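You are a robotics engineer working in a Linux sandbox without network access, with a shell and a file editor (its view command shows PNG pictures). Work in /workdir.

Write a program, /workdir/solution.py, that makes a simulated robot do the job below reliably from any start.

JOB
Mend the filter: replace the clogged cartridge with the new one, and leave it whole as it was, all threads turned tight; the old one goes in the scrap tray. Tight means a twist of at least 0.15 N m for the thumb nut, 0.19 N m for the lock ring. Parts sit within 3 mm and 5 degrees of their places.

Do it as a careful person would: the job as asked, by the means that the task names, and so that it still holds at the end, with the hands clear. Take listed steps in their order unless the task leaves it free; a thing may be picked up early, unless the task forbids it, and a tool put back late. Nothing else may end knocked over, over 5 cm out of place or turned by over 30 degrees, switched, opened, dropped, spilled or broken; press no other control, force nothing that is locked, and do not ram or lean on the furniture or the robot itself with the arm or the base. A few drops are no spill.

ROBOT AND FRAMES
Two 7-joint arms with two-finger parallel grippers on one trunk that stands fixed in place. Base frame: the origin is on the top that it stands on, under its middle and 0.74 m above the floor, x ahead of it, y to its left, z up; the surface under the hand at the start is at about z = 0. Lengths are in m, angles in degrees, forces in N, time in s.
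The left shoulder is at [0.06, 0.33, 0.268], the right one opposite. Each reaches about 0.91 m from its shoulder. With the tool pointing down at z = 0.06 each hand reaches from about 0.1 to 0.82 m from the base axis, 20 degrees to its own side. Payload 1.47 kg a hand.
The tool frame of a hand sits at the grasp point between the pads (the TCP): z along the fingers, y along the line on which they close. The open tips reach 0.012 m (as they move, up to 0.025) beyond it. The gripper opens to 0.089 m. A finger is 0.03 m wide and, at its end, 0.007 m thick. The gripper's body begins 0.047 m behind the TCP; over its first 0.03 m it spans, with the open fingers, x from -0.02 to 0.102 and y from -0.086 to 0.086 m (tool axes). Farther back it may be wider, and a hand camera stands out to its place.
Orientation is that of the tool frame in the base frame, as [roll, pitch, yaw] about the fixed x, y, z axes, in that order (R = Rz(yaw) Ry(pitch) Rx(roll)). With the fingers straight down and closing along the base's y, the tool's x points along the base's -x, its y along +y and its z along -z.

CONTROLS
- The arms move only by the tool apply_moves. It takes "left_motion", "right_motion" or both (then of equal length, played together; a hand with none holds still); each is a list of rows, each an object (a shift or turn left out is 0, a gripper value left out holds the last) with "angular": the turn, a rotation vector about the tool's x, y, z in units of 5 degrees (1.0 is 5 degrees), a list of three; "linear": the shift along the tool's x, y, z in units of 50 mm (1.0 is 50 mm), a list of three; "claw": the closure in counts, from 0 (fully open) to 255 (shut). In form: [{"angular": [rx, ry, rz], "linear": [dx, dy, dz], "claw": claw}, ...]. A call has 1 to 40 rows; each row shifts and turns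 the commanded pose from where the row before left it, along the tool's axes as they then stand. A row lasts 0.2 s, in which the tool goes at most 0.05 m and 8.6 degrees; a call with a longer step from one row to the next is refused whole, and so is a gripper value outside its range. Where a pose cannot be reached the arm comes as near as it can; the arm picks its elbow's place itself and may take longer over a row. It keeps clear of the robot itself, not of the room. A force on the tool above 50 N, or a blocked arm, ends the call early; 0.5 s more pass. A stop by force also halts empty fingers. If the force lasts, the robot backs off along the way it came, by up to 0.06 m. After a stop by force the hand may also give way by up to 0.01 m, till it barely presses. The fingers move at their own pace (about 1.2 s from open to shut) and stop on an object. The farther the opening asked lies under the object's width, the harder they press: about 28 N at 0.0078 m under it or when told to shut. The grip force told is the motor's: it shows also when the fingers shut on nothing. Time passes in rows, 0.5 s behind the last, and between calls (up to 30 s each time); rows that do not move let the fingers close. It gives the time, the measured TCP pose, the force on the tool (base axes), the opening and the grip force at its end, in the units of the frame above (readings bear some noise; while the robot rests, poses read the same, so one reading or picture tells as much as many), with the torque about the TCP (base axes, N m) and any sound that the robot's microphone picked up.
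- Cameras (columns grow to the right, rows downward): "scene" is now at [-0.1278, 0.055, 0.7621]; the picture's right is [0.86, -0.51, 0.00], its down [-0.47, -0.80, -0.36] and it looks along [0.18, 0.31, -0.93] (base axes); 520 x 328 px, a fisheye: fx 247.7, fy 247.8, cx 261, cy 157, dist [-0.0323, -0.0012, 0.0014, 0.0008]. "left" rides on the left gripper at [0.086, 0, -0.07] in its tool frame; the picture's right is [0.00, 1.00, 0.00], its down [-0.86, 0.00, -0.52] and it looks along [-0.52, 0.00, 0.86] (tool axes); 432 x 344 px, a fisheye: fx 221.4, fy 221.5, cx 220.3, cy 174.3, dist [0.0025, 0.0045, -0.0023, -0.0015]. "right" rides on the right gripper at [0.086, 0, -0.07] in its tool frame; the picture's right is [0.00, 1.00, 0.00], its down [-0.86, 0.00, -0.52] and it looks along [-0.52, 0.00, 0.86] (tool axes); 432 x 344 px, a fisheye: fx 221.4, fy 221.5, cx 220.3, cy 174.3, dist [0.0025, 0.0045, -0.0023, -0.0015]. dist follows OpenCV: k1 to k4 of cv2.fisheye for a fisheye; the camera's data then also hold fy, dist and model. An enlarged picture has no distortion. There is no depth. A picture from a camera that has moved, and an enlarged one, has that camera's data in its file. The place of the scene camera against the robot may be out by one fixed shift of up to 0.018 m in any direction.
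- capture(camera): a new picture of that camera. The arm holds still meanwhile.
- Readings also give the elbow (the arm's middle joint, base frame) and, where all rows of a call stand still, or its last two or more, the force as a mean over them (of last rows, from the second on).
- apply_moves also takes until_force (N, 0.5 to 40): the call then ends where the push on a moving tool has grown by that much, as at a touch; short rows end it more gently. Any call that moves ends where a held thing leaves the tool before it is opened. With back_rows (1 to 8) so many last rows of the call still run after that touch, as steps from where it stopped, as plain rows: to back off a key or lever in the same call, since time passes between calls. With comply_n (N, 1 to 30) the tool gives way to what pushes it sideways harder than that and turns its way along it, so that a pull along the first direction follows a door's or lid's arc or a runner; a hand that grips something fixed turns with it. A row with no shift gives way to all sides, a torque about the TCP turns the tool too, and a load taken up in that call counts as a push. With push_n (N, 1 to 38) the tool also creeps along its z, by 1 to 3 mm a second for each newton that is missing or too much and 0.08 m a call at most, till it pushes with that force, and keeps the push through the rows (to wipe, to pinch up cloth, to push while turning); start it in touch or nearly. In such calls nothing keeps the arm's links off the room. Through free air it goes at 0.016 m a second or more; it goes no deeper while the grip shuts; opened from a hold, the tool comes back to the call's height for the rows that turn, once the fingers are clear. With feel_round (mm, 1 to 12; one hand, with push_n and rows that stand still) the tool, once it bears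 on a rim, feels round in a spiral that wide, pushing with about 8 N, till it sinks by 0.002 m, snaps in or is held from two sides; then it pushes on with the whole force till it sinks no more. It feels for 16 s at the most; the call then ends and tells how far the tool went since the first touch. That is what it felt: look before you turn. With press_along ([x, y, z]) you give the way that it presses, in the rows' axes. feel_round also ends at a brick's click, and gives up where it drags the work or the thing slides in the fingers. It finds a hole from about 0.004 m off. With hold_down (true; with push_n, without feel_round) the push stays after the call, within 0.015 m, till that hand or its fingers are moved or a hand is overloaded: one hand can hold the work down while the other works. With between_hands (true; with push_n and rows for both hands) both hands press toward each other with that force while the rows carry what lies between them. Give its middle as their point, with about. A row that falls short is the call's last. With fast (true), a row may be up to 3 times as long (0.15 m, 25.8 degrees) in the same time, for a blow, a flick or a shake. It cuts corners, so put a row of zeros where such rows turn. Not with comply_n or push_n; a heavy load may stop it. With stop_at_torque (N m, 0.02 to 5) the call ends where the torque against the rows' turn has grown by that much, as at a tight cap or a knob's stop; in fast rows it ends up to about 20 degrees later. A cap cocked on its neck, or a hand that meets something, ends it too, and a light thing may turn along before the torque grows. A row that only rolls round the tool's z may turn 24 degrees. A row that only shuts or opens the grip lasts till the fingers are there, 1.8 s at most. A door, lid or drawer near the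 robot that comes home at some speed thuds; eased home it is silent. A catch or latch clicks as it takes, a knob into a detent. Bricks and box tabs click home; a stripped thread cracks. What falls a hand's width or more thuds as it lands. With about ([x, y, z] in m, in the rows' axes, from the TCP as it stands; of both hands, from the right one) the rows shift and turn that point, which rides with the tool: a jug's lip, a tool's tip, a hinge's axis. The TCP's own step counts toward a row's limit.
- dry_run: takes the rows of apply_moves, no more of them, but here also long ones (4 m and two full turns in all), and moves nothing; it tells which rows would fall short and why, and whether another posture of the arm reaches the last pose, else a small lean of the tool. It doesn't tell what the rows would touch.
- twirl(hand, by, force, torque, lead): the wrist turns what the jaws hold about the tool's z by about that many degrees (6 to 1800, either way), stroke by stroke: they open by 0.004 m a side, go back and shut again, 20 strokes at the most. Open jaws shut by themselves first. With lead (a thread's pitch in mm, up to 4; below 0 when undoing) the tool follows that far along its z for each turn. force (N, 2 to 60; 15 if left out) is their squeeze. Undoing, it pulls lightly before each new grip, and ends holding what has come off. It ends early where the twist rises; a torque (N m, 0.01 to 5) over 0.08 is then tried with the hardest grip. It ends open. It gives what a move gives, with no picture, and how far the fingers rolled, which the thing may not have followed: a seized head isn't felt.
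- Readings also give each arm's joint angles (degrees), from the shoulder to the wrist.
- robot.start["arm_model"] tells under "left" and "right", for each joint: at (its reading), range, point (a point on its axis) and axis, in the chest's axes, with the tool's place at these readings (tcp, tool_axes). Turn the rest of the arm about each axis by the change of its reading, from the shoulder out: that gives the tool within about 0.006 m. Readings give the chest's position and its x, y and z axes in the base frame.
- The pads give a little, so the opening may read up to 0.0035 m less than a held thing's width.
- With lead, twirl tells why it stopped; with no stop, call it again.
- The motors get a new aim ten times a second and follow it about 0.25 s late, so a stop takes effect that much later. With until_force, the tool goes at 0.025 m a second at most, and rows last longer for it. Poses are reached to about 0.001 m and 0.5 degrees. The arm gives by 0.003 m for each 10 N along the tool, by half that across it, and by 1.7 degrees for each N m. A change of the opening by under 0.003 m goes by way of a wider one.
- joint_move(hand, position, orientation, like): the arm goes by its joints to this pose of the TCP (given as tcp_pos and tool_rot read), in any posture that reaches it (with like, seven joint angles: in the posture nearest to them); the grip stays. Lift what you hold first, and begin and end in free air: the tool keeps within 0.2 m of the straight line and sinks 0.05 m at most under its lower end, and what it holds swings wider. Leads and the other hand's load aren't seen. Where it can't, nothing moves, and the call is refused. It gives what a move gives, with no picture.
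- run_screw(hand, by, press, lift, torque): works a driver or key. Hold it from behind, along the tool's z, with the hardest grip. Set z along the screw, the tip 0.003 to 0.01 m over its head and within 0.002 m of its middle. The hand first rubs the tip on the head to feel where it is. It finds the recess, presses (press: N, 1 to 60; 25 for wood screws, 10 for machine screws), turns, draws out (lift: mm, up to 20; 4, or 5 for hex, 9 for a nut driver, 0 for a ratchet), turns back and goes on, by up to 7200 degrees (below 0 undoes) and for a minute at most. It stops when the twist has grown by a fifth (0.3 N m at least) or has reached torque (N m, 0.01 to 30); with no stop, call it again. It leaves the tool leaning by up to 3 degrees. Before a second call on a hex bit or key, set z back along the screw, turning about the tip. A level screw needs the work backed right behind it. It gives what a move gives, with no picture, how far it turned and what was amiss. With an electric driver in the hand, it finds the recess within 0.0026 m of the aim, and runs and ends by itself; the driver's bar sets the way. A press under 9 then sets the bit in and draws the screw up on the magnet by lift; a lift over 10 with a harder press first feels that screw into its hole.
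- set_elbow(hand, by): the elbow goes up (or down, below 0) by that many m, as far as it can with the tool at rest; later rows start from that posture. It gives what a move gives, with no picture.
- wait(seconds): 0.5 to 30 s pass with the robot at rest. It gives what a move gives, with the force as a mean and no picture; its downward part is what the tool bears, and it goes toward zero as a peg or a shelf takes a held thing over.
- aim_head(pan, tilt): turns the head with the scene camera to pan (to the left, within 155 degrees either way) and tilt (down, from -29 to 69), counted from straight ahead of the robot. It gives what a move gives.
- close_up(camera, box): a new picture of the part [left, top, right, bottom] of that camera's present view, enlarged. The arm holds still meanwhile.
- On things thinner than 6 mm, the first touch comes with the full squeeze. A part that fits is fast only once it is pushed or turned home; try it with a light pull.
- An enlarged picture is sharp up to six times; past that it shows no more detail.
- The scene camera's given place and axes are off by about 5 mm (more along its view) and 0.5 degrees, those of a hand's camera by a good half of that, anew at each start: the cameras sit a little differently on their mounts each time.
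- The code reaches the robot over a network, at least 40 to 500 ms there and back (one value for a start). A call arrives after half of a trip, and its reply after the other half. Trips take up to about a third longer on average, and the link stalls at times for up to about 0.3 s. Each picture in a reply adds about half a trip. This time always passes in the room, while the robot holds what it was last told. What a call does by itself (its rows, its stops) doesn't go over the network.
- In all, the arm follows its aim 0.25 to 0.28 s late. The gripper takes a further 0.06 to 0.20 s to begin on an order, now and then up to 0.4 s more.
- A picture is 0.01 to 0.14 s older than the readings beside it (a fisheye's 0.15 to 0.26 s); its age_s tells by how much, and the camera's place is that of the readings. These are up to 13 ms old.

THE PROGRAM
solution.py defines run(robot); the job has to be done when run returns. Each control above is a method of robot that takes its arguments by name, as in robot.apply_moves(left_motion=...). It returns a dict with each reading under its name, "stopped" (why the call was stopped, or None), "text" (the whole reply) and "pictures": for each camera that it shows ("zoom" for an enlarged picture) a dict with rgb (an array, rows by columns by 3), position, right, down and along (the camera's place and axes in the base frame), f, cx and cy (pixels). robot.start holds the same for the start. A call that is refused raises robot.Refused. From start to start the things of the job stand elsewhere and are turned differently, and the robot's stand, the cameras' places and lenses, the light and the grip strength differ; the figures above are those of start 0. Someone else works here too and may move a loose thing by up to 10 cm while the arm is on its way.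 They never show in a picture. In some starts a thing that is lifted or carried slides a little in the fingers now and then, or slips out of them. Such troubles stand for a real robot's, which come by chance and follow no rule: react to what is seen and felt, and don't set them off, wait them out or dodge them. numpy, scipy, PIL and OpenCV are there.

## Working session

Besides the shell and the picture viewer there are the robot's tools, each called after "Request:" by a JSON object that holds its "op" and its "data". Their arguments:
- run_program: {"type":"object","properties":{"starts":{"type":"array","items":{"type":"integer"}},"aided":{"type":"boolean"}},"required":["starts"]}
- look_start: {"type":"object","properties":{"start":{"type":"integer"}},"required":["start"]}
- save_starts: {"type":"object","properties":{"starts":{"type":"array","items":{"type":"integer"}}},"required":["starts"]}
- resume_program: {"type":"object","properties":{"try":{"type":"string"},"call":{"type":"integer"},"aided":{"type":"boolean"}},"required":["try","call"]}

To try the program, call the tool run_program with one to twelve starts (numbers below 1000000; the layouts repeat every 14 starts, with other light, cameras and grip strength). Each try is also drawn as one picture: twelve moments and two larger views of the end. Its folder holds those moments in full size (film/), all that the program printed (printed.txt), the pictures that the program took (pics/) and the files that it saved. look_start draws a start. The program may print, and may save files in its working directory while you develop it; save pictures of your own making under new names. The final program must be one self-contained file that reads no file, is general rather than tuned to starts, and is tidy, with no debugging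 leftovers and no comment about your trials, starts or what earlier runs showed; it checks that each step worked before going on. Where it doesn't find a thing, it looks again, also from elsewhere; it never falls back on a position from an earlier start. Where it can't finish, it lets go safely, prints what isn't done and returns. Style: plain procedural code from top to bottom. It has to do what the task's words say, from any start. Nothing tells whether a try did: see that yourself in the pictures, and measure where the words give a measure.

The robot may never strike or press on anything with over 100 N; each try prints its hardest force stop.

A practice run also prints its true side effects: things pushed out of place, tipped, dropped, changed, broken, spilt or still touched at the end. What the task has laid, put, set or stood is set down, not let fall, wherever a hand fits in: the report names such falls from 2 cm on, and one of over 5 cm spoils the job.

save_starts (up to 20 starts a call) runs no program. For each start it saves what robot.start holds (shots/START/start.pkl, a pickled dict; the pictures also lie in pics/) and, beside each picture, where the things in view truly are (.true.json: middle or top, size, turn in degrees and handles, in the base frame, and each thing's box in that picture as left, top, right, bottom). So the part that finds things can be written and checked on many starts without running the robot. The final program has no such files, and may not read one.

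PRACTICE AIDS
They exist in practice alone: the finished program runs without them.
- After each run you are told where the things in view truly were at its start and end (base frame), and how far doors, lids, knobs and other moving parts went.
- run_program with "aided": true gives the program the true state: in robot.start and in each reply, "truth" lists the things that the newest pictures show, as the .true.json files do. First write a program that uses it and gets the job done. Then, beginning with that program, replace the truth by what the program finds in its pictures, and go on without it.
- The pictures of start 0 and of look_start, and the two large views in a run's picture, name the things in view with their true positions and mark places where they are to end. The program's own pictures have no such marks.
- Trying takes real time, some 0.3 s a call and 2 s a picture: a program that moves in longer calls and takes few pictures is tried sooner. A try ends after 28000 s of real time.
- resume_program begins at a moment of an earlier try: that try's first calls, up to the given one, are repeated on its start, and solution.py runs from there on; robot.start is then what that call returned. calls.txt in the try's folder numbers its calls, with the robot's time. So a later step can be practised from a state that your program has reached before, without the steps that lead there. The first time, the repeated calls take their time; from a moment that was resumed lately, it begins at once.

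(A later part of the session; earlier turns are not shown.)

```bash
cd /workdir && cat src/30_robot.py src/40_plan.py src/50_look.py
```

```text
# ---------------------------------------------------------------- readings and plain moves

def call(control, **arguments):
    reply = getattr(state["robot"], control)(**arguments)
    state["readings"].update(reply)
    return reply


def reading(hand, name):
    return np.array(state["readings"][f"{hand}_{name}"], float)


def pose(hand):
    return reading(hand, "tcp_pos"), Rotation.from_euler("xyz", reading(hand, "tool_rot"), degrees=True).as_matrix()


def anchor(hand, share=1.0):
    """Draw the program's idea of the commanded pose toward the measured one, less the arm's give."""
    place, axes = pose(hand)
    place = place - axes @ (GIVE * (reading(hand, "ft_force") @ axes))
    aim, aim_axes = state["aim"].get(hand, (place, axes))
    swing = Rotation.from_matrix(aim_axes.T @ axes).as_rotvec()
    state["aim"][hand] = aim + share * (place - aim), aim_axes @ Rotation.from_rotvec(share * swing).as_matrix()


def play(hand, rows, **options):
    for first in range(0, len(rows), 40):
        reply = call("apply_moves", **{f"{hand}_motion": rows[first:first + 40]}, **options)
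        if reply["stopped"]:
            break
    return reply


def rows_through(hand, poses, step, turn):
    place, axes = state["aim"][hand]
    rows = []
    for goal, goal_axes in poses:
        swing = Rotation.from_matrix(axes.T @ goal_axes).as_rotvec(degrees=True).round(6)
        count = int(max(np.linalg.norm(goal - place) / step, np.linalg.norm(swing) / turn)) + 1
        for _ in range(count):
            rows.append({"linear": ((goal - place) @ axes / count / 0.05).tolist(), "angular": (swing / count / 5).tolist()})
            axes = axes @ Rotation.from_rotvec(swing / count, degrees=True).as_matrix()
        place = goal
    return rows


def move(hand, poses, step=0.025, turn=8.0, **options):
    """Go in straight lines through the poses; gives the reason if the move was stopped."""
    reply = play(hand, rows_through(hand, poses, step, turn), **options)
    state["aim"][hand] = poses[-1]
    stopped = reply["stopped"] or ("out of reach" if "out of reach" in reply["text"] else None)
    anchor(hand, 1.0 if stopped else 0.55)
    return stopped


def in_reach(hand, poses):
    return "fall short" not in call("dry_run", **{f"{hand}_motion": rows_through(hand, poses, 0.2, 30)})["text"]


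def move_to_height(hand, z, **options):
    place, axes = state["aim"][hand]
    return move(hand, [(at_height(place, z), axes)], **options)


def settle(hand, place, axes, **options):
    """Go to a pose and correct until the readings agree with it."""
    stopped = move(hand, [(place, axes)], **options)
    for _ in range(4):
        error = pose(hand)[0] - place
        if stopped or (np.hypot(*error[:2]) < 0.0005 and abs(error[2]) < 0.001):
            break
        stopped = move(hand, [(place, axes)])
    return stopped


def set_opening(hand, width):
    play(hand, [{"claw": int(round(np.clip(1 - width / WIDEST, 0, 1) * 255))}])
    return float(reading(hand, "gripper_width"))


def holds(hand, width):
    return abs(reading(hand, "gripper_width") - width) < 0.0025 and reading(hand, "gripper_force") > 8


def labelled(picture, camera):
    picture = dict(picture, camera=camera)
    for name in ("position", "right", "down", "along"):
        picture[name] = np.array(picture[name], float)
    if camera in HANDS:
        picture["tool"] = pose(camera)[1]
        picture["position"] += picture["tool"] @ state["camera shift"][camera]
    return picture


def look(camera):
    return labelled(call("capture", camera=camera)["pictures"][camera], camera)


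def look_closely(view, point, radius):
    """An enlarged picture of the ball around a point, from where the view was just taken."""
    middle = project(view, point)
    half = view["f"] * radius / np.linalg.norm(point - view["position"])
    size = np.array(view["rgb"].shape[1::-1])
    low = np.clip(middle - half, 0, size - 40)
    box = [int(edge) for edge in (*low, *np.clip(middle + half, low + 40, size))]
    return labelled(call("close_up", camera=view["camera"], box=box)["pictures"]["zoom"], view["camera"])


# ---------------------------------------------------------------- the arms and the room around them

def other_than(hand):
    return HANDS[1 - HANDS.index(hand)]


def shoulder(hand):
    return state["arms"][hand]["point"][0] + state["chest"]


def arm_frames(hand, posture):
    """The tool's place and axes, and a point on each joint's axis with its direction."""
    arm = state["arms"][hand]
    turns = Rotation.from_rotvec(arm["axis"] * (posture - arm["at"])[:, None], degrees=True).as_matrix()
    rotation, shift, points, directions = np.eye(3), state["chest"], [], []
    for point, axis, turn in zip(arm["point"], arm["axis"], turns):
        points.append(rotation @ point + shift)
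        directions.append(rotation @ axis)
        shift = shift + rotation @ (point - turn @ point)
        rotation = rotation @ turn
    return rotation @ arm["tcp"] + shift, rotation @ arm["tool_axes"].T, np.array(points), np.array(directions)


def solve(hand, place, axes, posture):
    """The posture near the given one that puts the tool at a pose, or None."""
    limits = state["arms"][hand]["range"]
    for _ in range(25):
        now, now_axes, points, directions = arm_frames(hand, posture)
        error = np.r_[place - now, 0.3 * Rotation.from_matrix(axes @ now_axes.T).as_rotvec()]
        if np.linalg.norm(error) < 0.0005:
            return posture
        jacobian = np.hstack([np.cross(directions, now - points), 0.3 * directions]).T
        change = np.degrees(jacobian.T @ np.linalg.solve(jacobian @ jacobian.T + 1e-4 * np.eye(6), error))
        posture = np.clip(posture + change * min(1, 23 / abs(change).max()), limits[:, 0] + 4, limits[:, 1] - 4)
    return None


def natural_posture(hand, place, axes, bend=1):
    """The posture with the elbow up, the arm turned toward the wrist and the wrist bent to the given side."""
    seed = np.array([state["arms"][hand]["axis"][0, 2] * bearing(place - 0.25 * axes[:, 2] - shoulder(hand)), -15, 0, 150, 0, 0, 0])
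    _, straight, _, directions = arm_frames(hand, seed)
    wrist = np.array([np.cross(directions[5], directions[4]), directions[5], directions[4]])
    angles = Rotation.from_matrix(wrist @ axes @ straight.T @ wrist.T).as_euler("ZYZ", degrees=True)
    seed[4:] = wrap(angles * [1, bend, np.sign(directions[4] @ directions[6])] + (bend < 0) * np.array([180, 0, 180]))
    return solve(hand, place, axes, seed)


def arm_balls(hand, posture):
    """Balls that enclose the hand and the arm, as rows of x, y, z and radius."""
    place, axes, points, directions = arm_frames(hand, posture)
    bones = [points[1], points[3], points[5], place - 0.25 * axes[:, 2], place - 0.18 * axes[:, 2]]
    arm = np.vstack([np.linspace(start, end, 6)[1:] for start, end in zip(bones, bones[1:])]
                    + [points[5] + np.outer([-0.04, 0.04], directions[5])])
    return np.vstack([np.c_[place + HAND_BALLS[:, :3] @ axes.T, HAND_BALLS[:, 3]], np.c_[arm, np.full(len(arm), 0.06)]])


def clearance(hand, posture, obstacles, loaded=False):
    if posture is None:
        return -1.0
    balls = arm_balls(hand, posture)
    if loaded and state["held"]:
        place, axes, _, _ = arm_frames(hand, posture)
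        radius = PARTS[state["held"]]["radius"]
        balls = np.vstack([balls, np.c_[place + axes @ state["hold"] + circle(radius - 0.008), np.full(12, 0.01)]])
    return (obstacles.query(balls[:, :3], distance_upper_bound=0.2)[0] - balls[:, 3]).min()


def post(place, radius, top):
    return at_height(place, 0) + np.vstack([circle(radius, z) for z in np.arange(top, 0, -0.01)] + [[0, 0, top]])


def obstacles_for(hand, target=None):
    """Points on all that a hand has to keep clear of, but for what stands at its target."""
    other = other_than(hand)
    balls = arm_balls(other, reading(other, "joint angles"))
    points = [state["room"], post(shoulder(other), 0.065, 0.35), shoulder(other) + circle(0.13, count=24),
              *(balls[:, :3] + balls[:, 3:] * way for way in np.vstack([np.eye(3), -np.eye(3)]))]
    if "filter" in state:
        place, yaw = state["tray"]
        rim = np.vstack([lattice([-0.063, 0.063], np.linspace(-0.048, 0.048, 11), [0.015, 0.035]),
                         lattice(np.linspace(-0.063, 0.063, 13), [-0.048, 0.048], [0.015, 0.035])])
        points.append(at_height(place, 0) + rim @ turn_z(yaw).T)
        posts = [(state["filter"], 0.045, 0.035), (state["filter"], 0.003, ROD_TOP)]
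        posts += [(foot, PARTS[name]["radius"], foot[2] + PARTS[name]["height"])
                  for name, foot in state["places"].items() if name != state["held"]]
        points += [post(*shape) for shape in posts if target is None or apart(shape[0], target) > 0.01]
    return cKDTree(np.vstack(points))


def map_room(pictures):
    """The free part of the bench, and points on the walls, the cards, the clutter and the camera's mast."""
    free = ndimage.binary_opening(layer(pictures, 0.0)["bench"] > 0.5, iterations=2)
    patches = ndimage.label(free)[0]
    state["free"] = free = patches == np.argmax(np.bincount(patches[free]))
    corners = cv2.boxPoints(cv2.minAreaRect(GRID[free].astype(np.float32)))
    edges = [np.linspace(start, end, 70) for start, end in zip(corners, np.roll(corners, 1, 0))]
    walled = sorted(edges, key=lambda edge: np.linalg.norm(edge, axis=1).min())[1:]
    points = [np.c_[edge, np.full(len(edge), z)] for edge in walled for z in np.arange(0, 0.8, 0.025)]
    for score, place, yaw in spot_leaflets(pictures):
        if score > 0.6:
            card = lattice([0], np.linspace(-0.22, 0.22, 30), np.linspace(0, 0.27, 20))
            lean = np.outer(card[:, 2], [0.5, 0, 0])
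            points.append(at_height(place, 0) + np.vstack([card + lean, card + [0.2, 0, 0] - lean / 2]) @ turn_z(yaw).T)
    clutter = GRID[::3, ::3][~ndimage.binary_dilation(free, iterations=2)[::3, ::3]]
    for place, radius in ((state["tray"][0], 0.11), (state["filter"], 0.08), (state["places"]["new cartridge"], 0.03)):
        clutter = clutter[np.linalg.norm(clutter - place[:2], axis=1) > radius]
    state["room"] = np.vstack([state["room"], *points, np.c_[clutter, np.full(len(clutter), 0.035)]])


def mast():
    pole = np.vstack([np.linspace([0, 0, 0], [0, 0, 0.1], 5), np.linspace([0, 0, 0.1], [-0.13, 0, 0.75], 30)])
    plate = lattice(np.linspace(-0.1, 0.075, 12), np.linspace(-0.026, 0.026, 4), [0.085, 0.1])
    return np.vstack([plate, post([0, 0], 0.045, 0.04), *(pole + offset for offset in circle(0.018, count=4))])


def grip_pose(foot, height, heading, lean):
    """The pose that puts the pads' middle on the axis of an upright part."""
    axes = tool_axes(heading, lean)
    return foot + (height - PAD_MIDDLE) * UP - PAD_MIDDLE * axes[:, 2], axes


def heading_of(hand):
    return bearing(pose(hand)[1][:, 1]) + 90


def plan_heading(hand, name, foot, lean=0, prefer=None):
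    """The heading with which a hand has most room to come down on a part's place, or None."""
    obstacles = obstacles_for(hand, foot)
    prefer = heading_of(hand) if prefer is None else prefer
    choices = []
    for change in range(-180, 180, 15):
        place, axes = grip_pose(foot, PARTS[name]["grip"], prefer + change, lean)
        above = natural_posture(hand, place + 0.1 * UP, axes)
        if above is not None and abs(above[6]) < 135 and abs(above[4]) < 40:
            room = min(clearance(hand, solve(hand, place + rise * UP, axes, above), obstacles) for rise in (0, 0.05, 0.1, 0.2))
            if room > 0:
                choices.append((min(room, 0.03) - abs(change) * 3e-5 - abs(above[4]) * 3e-4, prefer + change))
    return max(choices)[1] if choices else None


def plan_lean(hand, name, feet):
    """The least lean with which a hand reaches a part at all of the places."""
    for lean in (0, -15, -25, -35, 15):
        if all(plan_heading(hand, name, foot, lean) is not None for foot in feet):
            return lean
    raise Setback(f"the hand has no room for the {name}")


def axis_pose(heading, lean, z, back=0.0):
    """A pose for a grip on the filter's axis, or so far back from it."""
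    axes = tool_axes(heading, lean)
    return at_height(state["filter"] - 0.006 * axes[:, 2] - back * turn_z(heading)[:, 0], z), axes


def ring_entry(heading, lean):
    return [axis_pose(heading, lean, z, back) for z, back in ((0.19, 0.065), (0.14, 0.06), (0.09, 0.055), (RING_GRIP, 0))]


def follow(hand, posture, poses, obstacles):
    """The postures along a path, as far as the arm goes smoothly, with room to spare and not tightly folded."""
    postures = []
    for place, axes in poses:
        before, posture = posture, solve(hand, place, axes, posture)
        if clearance(hand, posture, obstacles) < 0.015 or abs(posture - before).max() > 25 or (abs(posture) > EASY_RANGE).any():
            break
        postures.append(posture)
    return postures


def plan_ring_strokes(hand):
    """Ways to turn the ring, the best first: lean, wrist bend, middle heading and the stroke to each side of it."""
    obstacles = obstacles_for(hand, state["filter"])
    plans = []
    for lean, bend in ((55, 1), (55, -1), (65, 1), (65, -1)):
        for middle in range(-180, 180, 5):
            entry = ring_entry(middle, lean)
            first = natural_posture(hand, *entry[0], bend)
            postures = [] if first is None else follow(hand, first, entry, obstacles)
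            if len(postures) < len(entry):
                continue
            sides = [follow(hand, postures[-1], [axis_pose(middle + way * angle, lean, RING_GRIP) for angle in range(5, 46, 5)],
                            obstacles) for way in (-1, 1)]
            count = min(map(len, sides))
            if count > 1:
                sweep = np.array(sides[0][:count][::-1] + postures[-1:] + sides[1][:count])
                plans.append((5 * count - abs(np.diff(sweep, axis=0)).max() - lean / 5, lean, bend, middle, 5 * count))
    return [plan[1:] for plan in sorted(plans, reverse=True)]


def plan_spot(hand, name, lean=0):
    """A free place on the bench for a part, well apart from all else and in easy reach."""
    room = ndimage.distance_transform_edt(state["free"]) * CELL
    things = [(state["tray"][0], 0.085), (state["filter"], 0.06)]
    for place, radius in things + [(foot, 0.04) for other, foot in state["places"].items() if other != name]:
        room = np.minimum(room, apart(GRID, place) - radius)
    reach = apart(GRID, shoulder(hand))
    score = np.minimum(room, 0.07) - 0.1 * apart(GRID, state["filter"])
    score[(room < 0.015 + PARTS[name]["radius"]) | (reach < 0.25) | (reach > 0.55)] = -1
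    score[(apart(GRID, [0, 0]) < 0.16) | (apart(GRID, shoulder(other_than(hand))) < 0.27)] = -1
    while score.max() > -1:
        spot = at_height(peak(score)[1], 0)
        if all(plan_heading(hand, name, spot, each) is not None for each in {0, lean}):
            return spot
        score[apart(GRID, spot) < 0.03] = -1
    raise Setback(f"there is no free place for the {name}")


# ---------------------------------------------------------------- getting about and looking around

def check(stopped, doing):
    """After a move: notice a part that has slipped out, and a stop."""
    name = state["held"]
    if name and not holds(state["hand"], PARTS[name]["width"]):
        state["held"] = None
        state["places"][name] = at_height(pose(state["hand"])[0], 0)
        raise Setback(f"the {name} slipped out of the fingers")
    if stopped:
        raise Setback(f"stopped while {doing}: {stopped}")


def travel(hand, place, axes, bend=1):
    """Go to a pose through free air, as high as the things on the way demand."""
    obstacles = obstacles_for(hand)
    start, start_axes = state["aim"][hand]
    first, ways = reading(hand, "joint angles"), []
    for z in max(start[2], place[2], 0.13) + np.arange(0, 0.25, 0.02):
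        risen = solve(hand, at_height(start, z), start_axes, first)
        first, last = first if risen is None else risen, natural_posture(hand, at_height(place, z), axes, bend)
        if last is not None:
            room = min(clearance(hand, posture, obstacles, loaded=True) for posture in np.linspace(first, last, 15))
            ways.append((min(room, 0.015) - 0.02 * z, z, last))
    for _, z, posture in sorted(ways, key=lambda way: -way[0])[:6]:
        if z > state["aim"][hand][0][2] + 0.003:
            check(move_to_height(hand, z), "rising")
        try:
            reply = call("joint_move", hand=hand, position=at_height(place, z).tolist(), like=posture.tolist(),
                         orientation=Rotation.from_matrix(axes).as_euler("xyz", degrees=True).tolist())
        except state["robot"].Refused:
            continue
        anchor(hand)
        check(reply["stopped"], "travelling")
        if z > place[2] + 0.003:
            check(move(hand, [(place, axes)]), "coming down")
        return
    raise Setback("the arm finds no way to its goal")


def park(hand):
    side = np.sign(shoulder(hand)[1])
    travel(hand, np.array([0.28, 0.3 * side, 0.35]), tool_axes(-110 * side))


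def view_from(hand, place, heading):
    """A list with the picture from a pose; empty if the pose cannot be had."""
    try:
        travel(hand, np.array(place), tool_axes(heading))
    except Setback:
        return []
    return [look(hand)]


def head_view(pan):
    call("aim_head", pan=float(pan), tilt=62)
    return [look("scene")]


def tour(z):
    """Pictures of the whole bench from both hands and the head."""
    pictures = view_from("left", [0.28, 0.3, z], 140)
    pictures += view_from("right", [0.27, -0.08, z], 170) + view_from("right", [0.27, -0.08, z], 45) + head_view(-45)
    pictures += view_from("right", [0.28, -0.3, z], 110) + head_view(0) + view_from("left", [0.28, 0.3, z], -110)
    return pictures + view_from("left", [0.27, 0.08, z], -170) + view_from("left", [0.27, 0.08, z], -45) + head_view(45)


def survey(pictures):
    """Find the filter, the tray and the new cartridge, map the bench and choose the hand for the work."""
    for z in (0.35, 0.42):
        pictures = pictures + tour(z)
        learn_bench_colour(pictures)
        bench = ndimage.uniform_filter(layer(pictures, 0.0)["bench"], 21) > 0.3
        filter_score, filter_place = spot_filter(pictures)
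        tray_score, *tray = spot_tray(pictures)
        spare_score, spare = peak(cartridge_score(pictures) * bench * (apart(GRID, filter_place) > 0.05))
        if filter_score > 0.15 and tray_score > 0.25 and spare_score > 0.15:
            break
    if filter_score < 0.1 or tray_score < 0.15:
        raise RuntimeError("the filter or the scrap tray cannot be seen")
    state["filter"], state["tray"] = at_height(filter_place, 0), tray
    state["places"] = {name: seat(name) for name in PARTS}
    state["places"]["new cartridge"] = at_height(spare, 0)
    map_room(pictures)
    hand, idle = sorted(HANDS, key=lambda each: apart([filter_place, tray[0], spare], shoulder(each)).max())
    if apart(pose(idle)[0], state["filter"]) < 0.25:
        park(idle)
    state["hand"] = hand


def seat(name):
    return at_height(state["filter"], PARTS[name]["seat"])


def in_filter(name):
    return name != state["held"] and state["places"][name][2] > 0.04


def set_axis(axis):
    state["filter"] = at_height(axis, 0)
    state["places"].update({name: seat(name) for name in PARTS if in_filter(name)})


def outward_at(hand, place):
    return bearing(place - shoulder(hand))


def find_axis(hand):
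    """Views of the plate's screws from three sides give the filter's axis and the camera's true place."""
    pictures = []
    for aside in np.array([-120, 0, 120]) + np.random.uniform(-20, 20):
        travel(hand, at_height(state["filter"], 0.215), tool_axes(outward_at(hand, state["filter"]) + aside))
        call("wait", seconds=0.5)
        pictures.append(look_closely(look(hand), at_height(state["filter"], 0.02), 0.07))
    found = fit_screws(pictures)
    if found is None:
        raise Setback("the filter's screws cannot be made out")
    set_axis(found[0])
    state["camera shift"][hand] += found[1]


def hover_pose(name, foot, heading, lean=0):
    return grip_pose(foot, PARTS[name]["height"] + 0.05, heading, lean)


def inspect(hand, name, guess):
    call("wait", seconds=0.5)
    return measure(look(hand), name, guess)


def refine_axis(hand):
    """The bare nut, seen from two opposite sides, lies midway between the two measures."""
    seen = []
    for aside in (90, -90):
        travel(hand, *hover_pose("thumb nut", seat("thumb nut"), outward_at(hand, state["filter"]) + aside))
        seen.append(inspect(hand, "thumb nut", seat("thumb nut")))
        if seen[-1] is None:
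            raise Setback("the thumb nut is not to be seen on the rod")
    set_axis(np.mean(seen, 0))
    state["camera shift"][hand] += (seen[0] - seen[1]) / 2 @ pose(hand)[1]


def candidates(pictures, name, around, reach):
    """The best score and place of a part that stands upright on the bench near a place."""
    feet = square(at_height(around, 0), reach, 0.002)
    score = np.max([match(picture, name, feet) for picture in pictures], 0)
    score[apart(feet, state["filter"]) < 0.07] *= 0.5
    return peak(score * (1 - apart(feet, around)), feet)


def search(hand, name):
    """Look for a part from high above, first near its last place and then all over the bench."""
    last = state["places"][name]
    set_opening(hand, WIDEST)
    views = [(last, 0), (last, 110), (last, -110), (state["filter"], 60), (state["filter"], -60)]
    for place, aside in views:
        pictures = view_from(hand, at_height(place, 0.3), outward_at(hand, place) + aside)
        if pictures:
            score, foot = candidates(pictures, name, place, 0.3)
            if score > 0.22:
                state["places"][name] = foot
                return
    raise Setback(f"the {name} cannot be found")


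def find_tray(hand):
    """Look for the tray anew, since it may have been moved."""
    place = at_height(state["tray"][0], 0)
    cells = square(place, 0.24, CELL)[..., :2]
    pictures = []
    for aside in (-50, 50):
        pictures += view_from(hand, at_height((place + state["filter"]) / 2, 0.32), bearing(place - state["filter"]) + aside)
    score, *tray = spot_tray(pictures + head_view(bearing(place)), cells)
    if score < 0.3:
        raise Setback("the scrap tray is not to be seen")
    state["tray"] = tray
```

```bash
cd /workdir && cat src/60_work.py; cat build.sh; cat dev/shim.py; cat dev/resume_head.py; cat dev/mkresume.py; cat dev/ed.py
```

```text
# ---------------------------------------------------------------- handling parts

def load_pose(foot, heading):
    """The pose that puts the held part's foot at a place."""
    axes = tool_axes(heading, state["lean"])
    return foot - axes @ state["hold"], axes


def held_foot(hand):
    place, axes = pose(hand)
    return place + axes @ state["hold"]


def note_hold(hand, name, foot, lean):
    place, axes = pose(hand)
    state.update(held=name, lean=lean, hold=(foot - place) @ axes * [1, 0, 1])
    state["turned"][name] -= heading_of(hand)


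def approach(hand, name, goal=None):
    """Bring the open hand over a part, following it if it was moved; gives its place, the heading and the lean."""
    for _ in range(5):
        foot = state["places"][name]
        lean = plan_lean(hand, name, [foot] if goal is None else [foot, goal])
        heading = plan_heading(hand, name, foot, lean)
        travel(hand, *hover_pose(name, foot, heading, lean))
        set_opening(hand, PARTS[name]["width"] + 0.022)
        view = look(hand)
        seen = measure(view, name, foot, 0.01)
        if seen is not None:
            state["places"][name] = foot if in_filter(name) else seen
            return state["places"][name], heading, lean
        score, moved = candidates([view], name, foot, 0.13)
        if score > 0.3 and apart(moved, foot) > 0.005:
            state["places"][name] = moved
        else:
            search(hand, name)
    raise Setback(f"the {name} is not where it seemed to be")


def lift_clear(hand):
    """Draw the held part up, off the rod if it sits on it; if it resists, set it back."""
    place, axes = state["aim"][hand]
    foot = held_foot(hand)
    on_rod = apart(foot, state["filter"]) < 0.02
    stopped = None
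    if on_rod and state["held"] == "bowl":
        # The twist rolls the ring, which the flange takes along, out of the mouth of its thread.
        stopped = move(hand, [(place + 0.003 * UP, axes), (place + 0.012 * UP, turn_z(30) @ axes)], 0.002, 2, until_force=20)
    rise = max((ROD_TOP + 0.028 if on_rod else 0.03) - foot[2], 0)
    stopped = stopped or move_to_height(hand, place[2] + rise, step=0.005, until_force=15)
    check(None, "lifting")
    if stopped:
        move_to_height(hand, place[2], step=0.002, until_force=4)
        let_go(hand)
        raise Setback("a part resists being lifted")


def take(hand, name, goal=None):
    if state["held"] == name:
        return
    part = PARTS[name]
    foot, heading, lean = approach(hand, name, goal)
    grip = grip_pose(foot, part["grip"], heading, lean)
    if in_filter(name):
        stopped = settle(hand, *grip, step=0.005, until_force=6)
    else:
        stopped = move(hand, [grip], step=0.005, until_force=6)
    check(stopped, f"reaching for the {name}")
    set_opening(hand, part["width"] - 0.009)
    if not holds(hand, part["width"]):
        set_opening(hand, part["width"] + 0.022)
        raise Setback(f"the fingers did not get hold of the {name}")
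    note_hold(hand, name, foot, lean)
    lift_clear(hand)


def let_go(hand):
    """Open the fingers, rise and see that the part stands where it was left."""
    name, foot, heading = state["held"], held_foot(hand), heading_of(hand)
    state["held"], state["places"][name] = None, foot
    state["turned"][name] += heading
    set_opening(hand, PARTS[name]["width"] + 0.018)
    check(move(hand, [hover_pose(name, foot, heading, state["lean"])], step=0.012), "leaving a part")


def stand_at(hand, spot):
    name = state["held"]
    heading = plan_heading(hand, name, spot, state["lean"])
    if heading is None:
        raise Setback(f"the hand has no room to set the {name} down")
    travel(hand, *load_pose(spot + 0.06 * UP, heading))
    check(move(hand, [load_pose(spot + 0.014 * UP, heading)], step=0.005, until_force=6), f"lowering the {name}")
    touched = move(hand, [load_pose(spot - 0.008 * UP, heading)], step=0.002, until_force=3)
    check(None if touched else "nothing is under it", f"setting the {name} down")
    let_go(hand)
    state["places"][name][2] = spot[2]
    seen = inspect(hand, name, state["places"][name])
    if seen is None:
        raise Setback(f"the {name} does not stand where it was set down")
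    state["places"][name] = seen


def stand_aside(hand):
    """Set the held part down on free bench; a place where that fails is not tried again."""
    spot = plan_spot(hand, state["held"], state["lean"])
    try:
        stand_at(hand, spot)
    except Setback:
        state["free"][apart(GRID, spot) < 0.02] = False
        raise


def set_aside(hand, name):
    take(hand, name)
    stand_aside(hand)


def scrap_old_cartridge(hand):
    if not state["held"]:
        find_tray(hand)
    spot = at_height(state["tray"][0], TRAY_FLOOR)
    take(hand, "old cartridge", spot)
    stand_at(hand, spot)


def press_down(hand, force, **options):
    play(hand, [{}] * 5, push_n=force, press_along=(-UP @ pose(hand)[1]).tolist(), **options)
    anchor(hand)
    check(None, "pressing")


def slip_on(hand, heading, depth):
    """Lower the held part over the rod until its foot is at the depth, feeling for the hole if it catches."""
    name = state["held"]
    over = at_height(state["filter"], ROD_TOP + (0.018 if name == "bowl" else 0.006))
    travel(hand, *load_pose(over + 0.025 * UP, heading))
    check(settle(hand, *load_pose(over, heading), step=0.005, until_force=6), f"bringing the {name} over the rod")
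    for _ in range(3):
        move_to_height(hand, state["aim"][hand][0][2] + depth - 0.003 - held_foot(hand)[2], step=0.003, until_force=4)
        check(None, "lowering")
        if held_foot(hand)[2] < depth + 0.0025:
            return
        press_down(hand, 8, feel_round=3)
    lift_clear(hand)
    stand_aside(hand)
    raise Setback(f"the {name} does not go over the rod")


def sits_right(hand, name):
    seen = inspect(hand, name, seat(name))
    return seen is not None and apart(seen, state["filter"]) < 0.002


def put_in(hand, name):
    take(hand, name, seat(name))
    heading = plan_heading(hand, name, seat(name), state["lean"], -state["turned"][name])
    slip_on(hand, heading, PARTS[name]["seat"])
    let_go(hand)
    if not sits_right(hand, name):
        raise Setback(f"the {name} does not sit right")
    state["places"][name] = seat(name)


# ---------------------------------------------------------------- threads

def thread_height(name):
    thread = THREADS[name]
    return thread["grip"] + np.clip(state["undone"][name], 0, thread["length"]) / 360 * thread["pitch"]


def arc(start, end, lean, low, high, pace):
    count = int(abs(end - start) / pace) + 2
    return [axis_pose(heading, lean, z) for heading, z in np.linspace([start, low], [end, high], count)]


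def stroke(hand, name, stance, way, pace, twist):
    """Swing back, grip the ring or nut and turn it once (way 1 undoes); gives the angle and the reason of a stop."""
    thread, (lean, middle, half), z = THREADS[name], stance, thread_height(name)
    start, end = middle - way * half, middle + way * half
    set_opening(hand, thread["width"] + 0.011)
    swing = arc(middle + wrap(heading_of(hand) - middle), start, lean, z, z, thread["pace"] + 2)
    check(move(hand, swing, turn=thread["pace"] + 2.5) or move(hand, swing[-1:]), "swinging back")
    set_opening(hand, 0)
    if not holds(hand, thread["width"]):
        raise Setback(f"the fingers did not get hold of the {name}")
    rise = way * 2 * half / 360 * thread["pitch"] - (0.0006 if way < 0 else 0)
    stopped = move(hand, arc(start, end, lean, z, z + rise, pace)[1:], turn=pace + 2, stop_at_torque=twist)
    turned = wrap(heading_of(hand) - middle) + way * half
    state["undone"][name] += turned
    return abs(turned), stopped


def is_free(hand):
    """Try the held ring or nut with a light pull."""
    before = pose(hand)[0][2]
    stopped = move_to_height(hand, state["aim"][hand][0][2] + 0.005, step=0.001, until_force=7)
    return not stopped and pose(hand)[0][2] - before > 0.0035


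def unscrew(hand, name, stance):
    """Undo stroke by stroke; True with the part held just above its thread, False if the arm should start afresh."""
    thread, postures = THREADS[name], []
    while state["undone"][name] < 2 * thread["length"]:
        check(stroke(hand, name, stance, 1, thread["pace"], 4 * thread["twist"])[1], f"undoing the {name}")
        if state["undone"][name] > thread["length"] and is_free(hand):
            return True
        postures.append(reading(hand, "joint angles"))
        if abs(postures[-1] - postures[0]).max() > 10:
            return False
    raise RuntimeError(f"the {name} does not come free")


def screw_down(hand, name, stance):
    """Do up stroke by stroke; True once the twist is met twice in a row, False if the arm should start afresh."""
    thread, postures, met = THREADS[name], [], False
    while state["undone"][name] > -thread["length"]:
        pace = 2 if met else 4 if state["undone"][name] < 2 * stance[2] + 60 else thread["pace"]
        turned, stopped = stroke(hand, name, stance, -1, pace, thread["twist"])
        if met and stopped and turned < 20:
            stroke(hand, name, (*stance[:2], min(thread["nip"] / 2, stance[2])), -1, 3, 4 * thread["twist"])
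            return True
        met = bool(stopped)
        if not met:
            postures.append(reading(hand, "joint angles"))
            if abs(postures[-1] - postures[0]).max() > 10:
                return False
    raise RuntimeError(f"the {name} does not get tight")


def reach_nut(hand):
    """Put the open fingers beside the nut; gives the lean, the middle heading and the stroke to each side."""
    middle = outward_at(hand, state["filter"])
    set_opening(hand, THREADS["thumb nut"]["width"] + 0.018)
    travel(hand, *hover_pose("thumb nut", seat("thumb nut"), middle))
    check(settle(hand, *axis_pose(middle, 0, thread_height("thumb nut")), step=0.005, until_force=6), "reaching for the nut")
    return 0, middle, NUT_STROKE


def undo_nut(hand):
    name = "thumb nut"
    if in_filter(name):
        while not unscrew(hand, name, reach_nut(hand)):
            pass
        note_hold(hand, name, at_height(state["filter"], pose(hand)[0][2] - PARTS[name]["grip"]), 0)
        lift_clear(hand)
    set_aside(hand, name)


def start_nut(hand):
    name = "thumb nut"
    take(hand, name)
    slip_on(hand, outward_at(hand, state["filter"]) + NUT_STROKE, NUT_START)
    press_down(hand, 5)
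    state["held"], state["places"][name], state["undone"][name] = None, seat(name), THREADS[name]["length"]


def do_up_nut(hand):
    name, stance = "thumb nut", (0, outward_at(hand, state["filter"]), NUT_STROKE)
    while not screw_down(hand, name, stance):
        reach_nut(hand)
    set_opening(hand, PARTS[name]["width"] + 0.018)
    move(hand, [hover_pose(name, seat(name), heading_of(hand))], step=0.012)
    if not sits_right(hand, name):
        raise RuntimeError("the thumb nut jams before it is home")


def reach_ring(hand):
    """Put the open fingers beside the ring; gives the lean, the middle heading and the stroke to each side."""
    z = thread_height("lock ring")
    for lean, bend, middle, half in plan_ring_strokes(hand)[:24:3]:
        entry = ring_entry(middle, lean)
        try:
            travel(hand, *entry[0], bend)
        except Setback:
            continue
        if in_reach(hand, entry + arc(middle, middle - half, lean, z, z, 12) + arc(middle - half, middle + half, lean, z, z, 12)):
            set_opening(hand, THREADS["lock ring"]["width"] + 0.016)
            check(move(hand, entry[1:-1]), "nearing the ring")
            check(move(hand, [axis_pose(middle, lean, z)], step=0.005, until_force=8), "reaching for the ring")
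            return lean, middle, half
    raise Setback("the arm cannot get at the lock ring")


def leave_ring(hand, stance):
    lean, middle, _ = stance
    z = thread_height("lock ring")
    if pose(hand)[0][2] > z + 0.003:
        move_to_height(hand, z, step=0.001, until_force=3)
    set_opening(hand, THREADS["lock ring"]["width"] + 0.016)
    back = arc(middle + wrap(heading_of(hand) - middle), middle, lean, z, z, 7)
    check(move(hand, back + ring_entry(middle, lean)[-2::-1]), "leaving the ring")


def work_ring(hand, turning):
    done = False
    while not done:
        stance = reach_ring(hand)
        try:
            done = turning(hand, "lock ring", stance)
        finally:
            leave_ring(hand, stance)


def take_off_bowl(hand):
    if in_filter("bowl"):
        work_ring(hand, unscrew)
    set_aside(hand, "bowl")


# ---------------------------------------------------------------- the job

def prepare(robot):
    arms = {hand: {name: np.array(value, float) for name, value in robot.start["arm_model"][hand].items()} for hand in HANDS}
    for arm in arms.values():
        arm["axis"] /= np.linalg.norm(arm["axis"], axis=1, keepdims=True)
    state.clear()
    state.update({"robot": robot, "readings": dict(robot.start), "arms": arms, "chest": np.array(robot.start["chest position"]),
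                  "aim": {}, "bench colour": {}, "camera shift": {hand: np.zeros(3) for hand in HANDS},
                  "room": mast(), "held": None, "turned": dict.fromkeys(PARTS, 0.0), "undone": dict.fromkeys(THREADS, 0.0)})
    for hand in HANDS:
        anchor(hand)


def persist(step, *arguments):
    for _ in range(4):
        try:
            return step(state["hand"], *arguments)
        except Setback as setback:
            print(f"Trying again: {setback}.")
    return step(state["hand"], *arguments)


def run(robot):
    steps = [("measure the filter", find_axis),
             ("take off the lock ring and the bowl", take_off_bowl),
             ("measure the rod", refine_axis),
             ("take off the thumb nut", undo_nut),
             ("take off the baffle disc", set_aside, "baffle disc"),
             ("scrap the old cartridge", scrap_old_cartridge),
             ("put in the new cartridge", put_in, "new cartridge"),
             ("put the baffle disc back", put_in, "baffle disc"),
             ("put the thumb nut back", start_nut),
             ("tighten the thumb nut", do_up_nut),
             ("put the bowl back", put_in, "bowl"),
             ("tighten the lock ring", work_ring, screw_down),
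             ("clear the hands", park)]
    prepare(robot)
    try:
        survey([labelled(picture, camera) for camera, picture in robot.start["pictures"].items()])
        while steps:
            persist(*steps[0][1:])
            steps.pop(0)
        print("The filter is mended.")
    except (Setback, RuntimeError, robot.Refused) as trouble:
        print(f"Giving up: {trouble}. Not done: {', '.join(step[0] for step in steps)}.")
#!/bin/sh
cd /workdir; cat src/*.py > solution.py
[ "$1" = final ] || cat dev/shim.py >> solution.py
python -m py_compile solution.py && wc -l solution.py


import pickle as _pk, sys as _sys, traceback as _tb
_LOG=[]; _call=call; _run=run; _measure=measure
def _where():
    f=_sys._getframe(2); n=[]
    while f and f.f_code.co_name not in ('run','persist'): n.append(f.f_code.co_name); f=f.f_back
    return '/'.join(n[::-1])
def call(control,**k):
    try: r=_call(control,**k)
    except Exception as e:
        _LOG.append(('note',{'where':_where()},{'text':'REFUSED '+str(e)})); raise
    _LOG.append((control,dict(k,where=_where()),r)); return r
def measure(view,name,guess,*a,**k):
    r=_measure(view,name,guess,*a,**k)
    _LOG.append(('note',{'where':_where()},{'text':f'measure {name} guess {np.round(guess,4)} -> {None if r is None else np.round(r,4)} axis {state["filter"].round(4)} shift {state["camera shift"]["left"].round(4)}'})); return r
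def print(*a):
    import builtins; builtins.print(state['readings'].get('t'),*a); _LOG.append(('note',{'where':''},{'text':'PRINT '+' '.join(map(str,a))}))
def run(robot):
    _LOG.append(('start',{'where':''},robot.start))
    try: _run(robot)
    finally: _pk.dump(_LOG,open('log.pkl','wb'))
_persist=persist; _survey=survey; _prepare=prepare; _N=[0]; _RES=None
def persist(step,*a):
    _N[0]+=1
    if _RES and _N[0]<_RES['n']: return
    import copy
    _LOG.append(('note',{'where':'','state':copy.deepcopy({k:v for k,v in state.items() if k not in('robot','readings')}),'n':_N[0]},{'text':f'STEP {_N[0]} {step.__name__} {[x for x in a if isinstance(x,str)]}'}))
    return _persist(step,*a)
def survey(p):
    if not _RES: _survey(p)
def prepare(robot):
    if not _RES: return _prepare(robot)
    state.update(_RES['state'],robot=robot,readings={}); call('wait',seconds=0.5); robot.start['pictures']={}


def _resume(robot, F):
    import types
    st=dict(MODEL,**robot.start); st.update(robot.wait(seconds=0.5))
    prepare(types.SimpleNamespace(start=st)); state['robot']=robot; state['hand']='left'; state['filter']=np.array(F)
def _truth(name): return [t for t in state['readings']['truth'] if t['name']==name and 'centre' in t][0]
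MODEL={'arm_model': {'left': {'at': [-59.14, -27.34, 32.57, 117.21, 14.36, 86.46, 149.49], 'range': [[-175.0, 175.0], [-116.0, 118.0], [-175.0, 175.0], [-3.0, 181.0], [-175.0, 175.0], [-95.0, 178.0], [-175.0, 175.0]], 'point': [[0.06, 0.33, 0.0], [0.06, 0.33, 0.0], [-0.009, 0.2145, 0.2603], [0.0354, 0.2337, 0.2806], [0.3437, 0.3929, 0.3343], [0.3437, 0.3929, 0.3343], [0.4092, 0.4314, 0.2373]], 'axis': [[0.0, 0.0, -1.0], [-0.8584, 0.513, 0.0], [0.2356, 0.3943, -0.8883], [-0.4781, 0.8428, 0.2473], [-0.8602, -0.5062, 0.0619], [-0.5072, 0.8618, -0.0004], [-0.0001, 0.0004, 1.0]], 'slides': [False, False, False, False, False, False, False], 'tcp': [0.4093, 0.4313, 0.0875], 'tool_axes': [[-1.0, 0.0006, -0.0001], [0.0006, 1.0, -0.0004], [0.0001, -0.0004, -1.0]]}, 'right': {'at': [34.07, 12.06, 8.48, 82.37, -1.77, 85.7, -137.48], 'range': [[-175.0, 175.0], [-116.0, 118.0], [-175.0, 175.0], [-3.0, 181.0], [-175.0, 175.0], [-95.0, 178.0], [-175.0, 175.0]], 'point': [[0.06, -0.33, 0.0], [0.06, -0.33, 0.0], [0.1107, -0.2957, 0.2866], [0.1484, -0.2608, 0.2757], [0.4062, -0.028, 0.3273], [0.4062, -0.028, 0.3273], [0.4622, 0.0234, 0.2303]], 'axis': [[0.0, 0.0, 1.0], [-0.5602, 0.8283, 0.0], [0.1731, 0.1171, 0.9779], [-0.6735, 0.7385, 0.0308], [0.7352, 0.6737, -0.0749], [-0.6756, 0.7373, -0.0001], [0.0, 0.0, -1.0]], 'slides': [False, False, False, False, False, False, False], 'tcp': [0.4622, 0.0234, 0.0805], 'tool_axes': [[-1.0, 0.0003, 0.0], [0.0003, 1.0, 0.0], [0.0, 0.0, -1.0]]}}, 'chest position': [-0.0, 0.0001, 0.268]}
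import sys,pickle,zlib,base64,os
L=pickle.load(open(f'runs/{sys.argv[1]}/log.pkl','rb')); c=0
for n,k,r in L:
    c+=n not in('note','start') or r.get('text','').startswith('REFUSED')
    if k.get('n')==int(sys.argv[2]):
        os.system('./build.sh'); b=base64.b64encode(zlib.compress(pickle.dumps({'n':k['n'],'state':k['state']})))
        open('solution.py','a').write(f'import zlib as _z,base64 as _b\n_RES=_pk.loads(_z.decompress(_b.b64decode({b!r})))\n'); print('call',c,r['text'],'t',t); break
    t=r.get('t',locals().get('t'))
def sub(f,*pairs):
    f='/workdir/src/'+f; s=open(f).read()
    for a,b in pairs:
        assert s.count(a)==1,(f,a,s.count(a)); s=s.replace(a,b)
    open(f,'w').write(s)
def fn(f,name,text):
    import re
    f='/workdir/src/'+f; s=open(f).read(); a=s.index('def '+name+'(')
    m=re.search(r'\n\n\n(def |# ---|class )',s[a:]); b=a+m.start() if m else len(s)-1
    s=s[:a]+text.strip('\n')+s[b:] if text else s[:a-3]+s[b:]
    open(f,'w').write(s)
```

```bash
cd /workdir && ls; ls runs | tail -30; ls dev; cat dev/trace.py dev/data.py; ls runs/020_start8; nproc; free -g
```

```text
__pycache__
build.sh
dev
mont.py
pics
runs
shots
solution.py
src
start0
summ.py
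009_start2
010_start2
011_start2
012_start2
013_start2
014_start2
015_start0
015_start1
015_start10
015_start11
015_start12
015_start18
015_start3
015_start5
015_start6
015_start8
016_start0
016_start1
016_start11
016_start6
017_start1
017_start12
017_start6
017_start8
018_start6
019_start6
020_start1
020_start12
020_start5
020_start8
col.py
data.py
e1.py
e10.py
e11.py
e2.py
e3.py
e4.py
e5.py
e6.py
e7.py
e8.py
e9.py
ed.py
feas.py
lib0.py
mkresume.py
ortho.py
resume_head.py
shim.py
t_cal.py
t_cal2.py
t_drift.py
t_lim.py
t_map.py
t_match.py
t_plan.py
t_self.py
t_survey.py
trace.py
track.py
import sys,pickle,numpy as np
# usage: trace.py run [t0 t1] [things]
L=pickle.load(open(f'runs/{sys.argv[1]}/log.pkl','rb'))
t0,t1=(float(sys.argv[2]),float(sys.argv[3])) if len(sys.argv)>3 else (0,1e9)
names=sys.argv[4:]; t=0; h='left'; c=0; last={}
for i,(n,k,r) in enumerate(L):
    t=r.get('t',t); c+=n not in('note','start')
    if not t0<=t<=t1: continue
    w='/'.join(x for x in k['where'].split('/')[1:] if x not in('play','move'))[-34:]
    if n=='note': print('    ',r['text'][:200]); continue
    if n in('capture','close_up','wait') and not names: continue
    o=f'{c} {t:.0f} {w}'
    if h+'_tcp_pos' in r:
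        f=lambda v,m=1,d=0:','.join(f'{x*m:.{d}f}' for x in v)
        o+=f" p{f(r[h+'_tcp_pos'],1000,1)} y{r[h+'_tool_rot'][2]:.0f} F{f(r[h+'_ft_force'])} Tz{r[h+'_wrist_torque'][2]:.2f} w{r[h+'_gripper_width']*1000:.1f}"
        if 'J' in names: o+=' J'+f(r[h+'_joint angles'])
    if n=='dry_run': o+=' '+r['text'][:200]
    if r.get('stopped'): o+=' STOP '+r['stopped'].replace('stopped in ','').replace(' (left hand)','').replace('the force on the tool changed by as much as was asked','touch').split(';')[0][:90]
    if 'out of reach' in r['text']: o+=' OOR'
    for x in r['text'].split('\n'):
        if 'sound' in x or 'heard' in x: o+=' '+x[:60]
    for x in r.get('truth',[]):
        if x['name'] in names and 'centre' in x:
            s=f" [{x['name'][:6]} {x['centre']} y{x['yaw']} t{x['tilt']}]"
            if last.get(x['name'])!=s: o+=s
            last[x['name']]=s
    if n in('capture','close_up','wait') and '[' not in o: continue
    print(o)
import pickle,glob,sys,cv2
sys.path.insert(0,'dev')
import numpy as np
from PIL import Image
np.set_printoptions(precision=4,suppress=True,linewidth=170)
def load(run):
    L=pickle.load(open(f'runs/{run}/log.pkl','rb'))
    pics=[dict(p,cam=c,truth=r.get('truth'),idx=i) for i,(n,k,r) in enumerate(L) for c,p in r.get('pictures',{}).items()]
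    T={}
    for n,k,r in L:
        for t in r.get('truth',[]): T.setdefault(t['name'],t)
    return L,pics,T
def show(ims,cols,name='pics/m.png',scale=1):
    ims=[np.clip(i,0,255).astype('u1') for i in ims]
    ims=[np.dstack([i]*3) if i.ndim==2 else i for i in ims]
    if scale!=1: ims=[cv2.resize(i,None,fx=scale,fy=scale,interpolation=cv2.INTER_AREA) for i in ims]
    h=max(i.shape[0] for i in ims);w=max(i.shape[1] for i in ims)
    M=np.zeros((h*((len(ims)+cols-1)//cols),w*cols,3),'u1')
    for k,i in enumerate(ims): M[h*(k//cols):h*(k//cols)+i.shape[0],w*(k%cols):w*(k%cols)+i.shape[1]]=i
    Image.fromarray(M).save(name)
calls.txt
film
film.png
log.pkl
pics
printed.txt
solution.py
2
               total        used        free      shared  buff/cache   available
Mem:               3           0           3           0           0           3
Swap:              0           0           0
```

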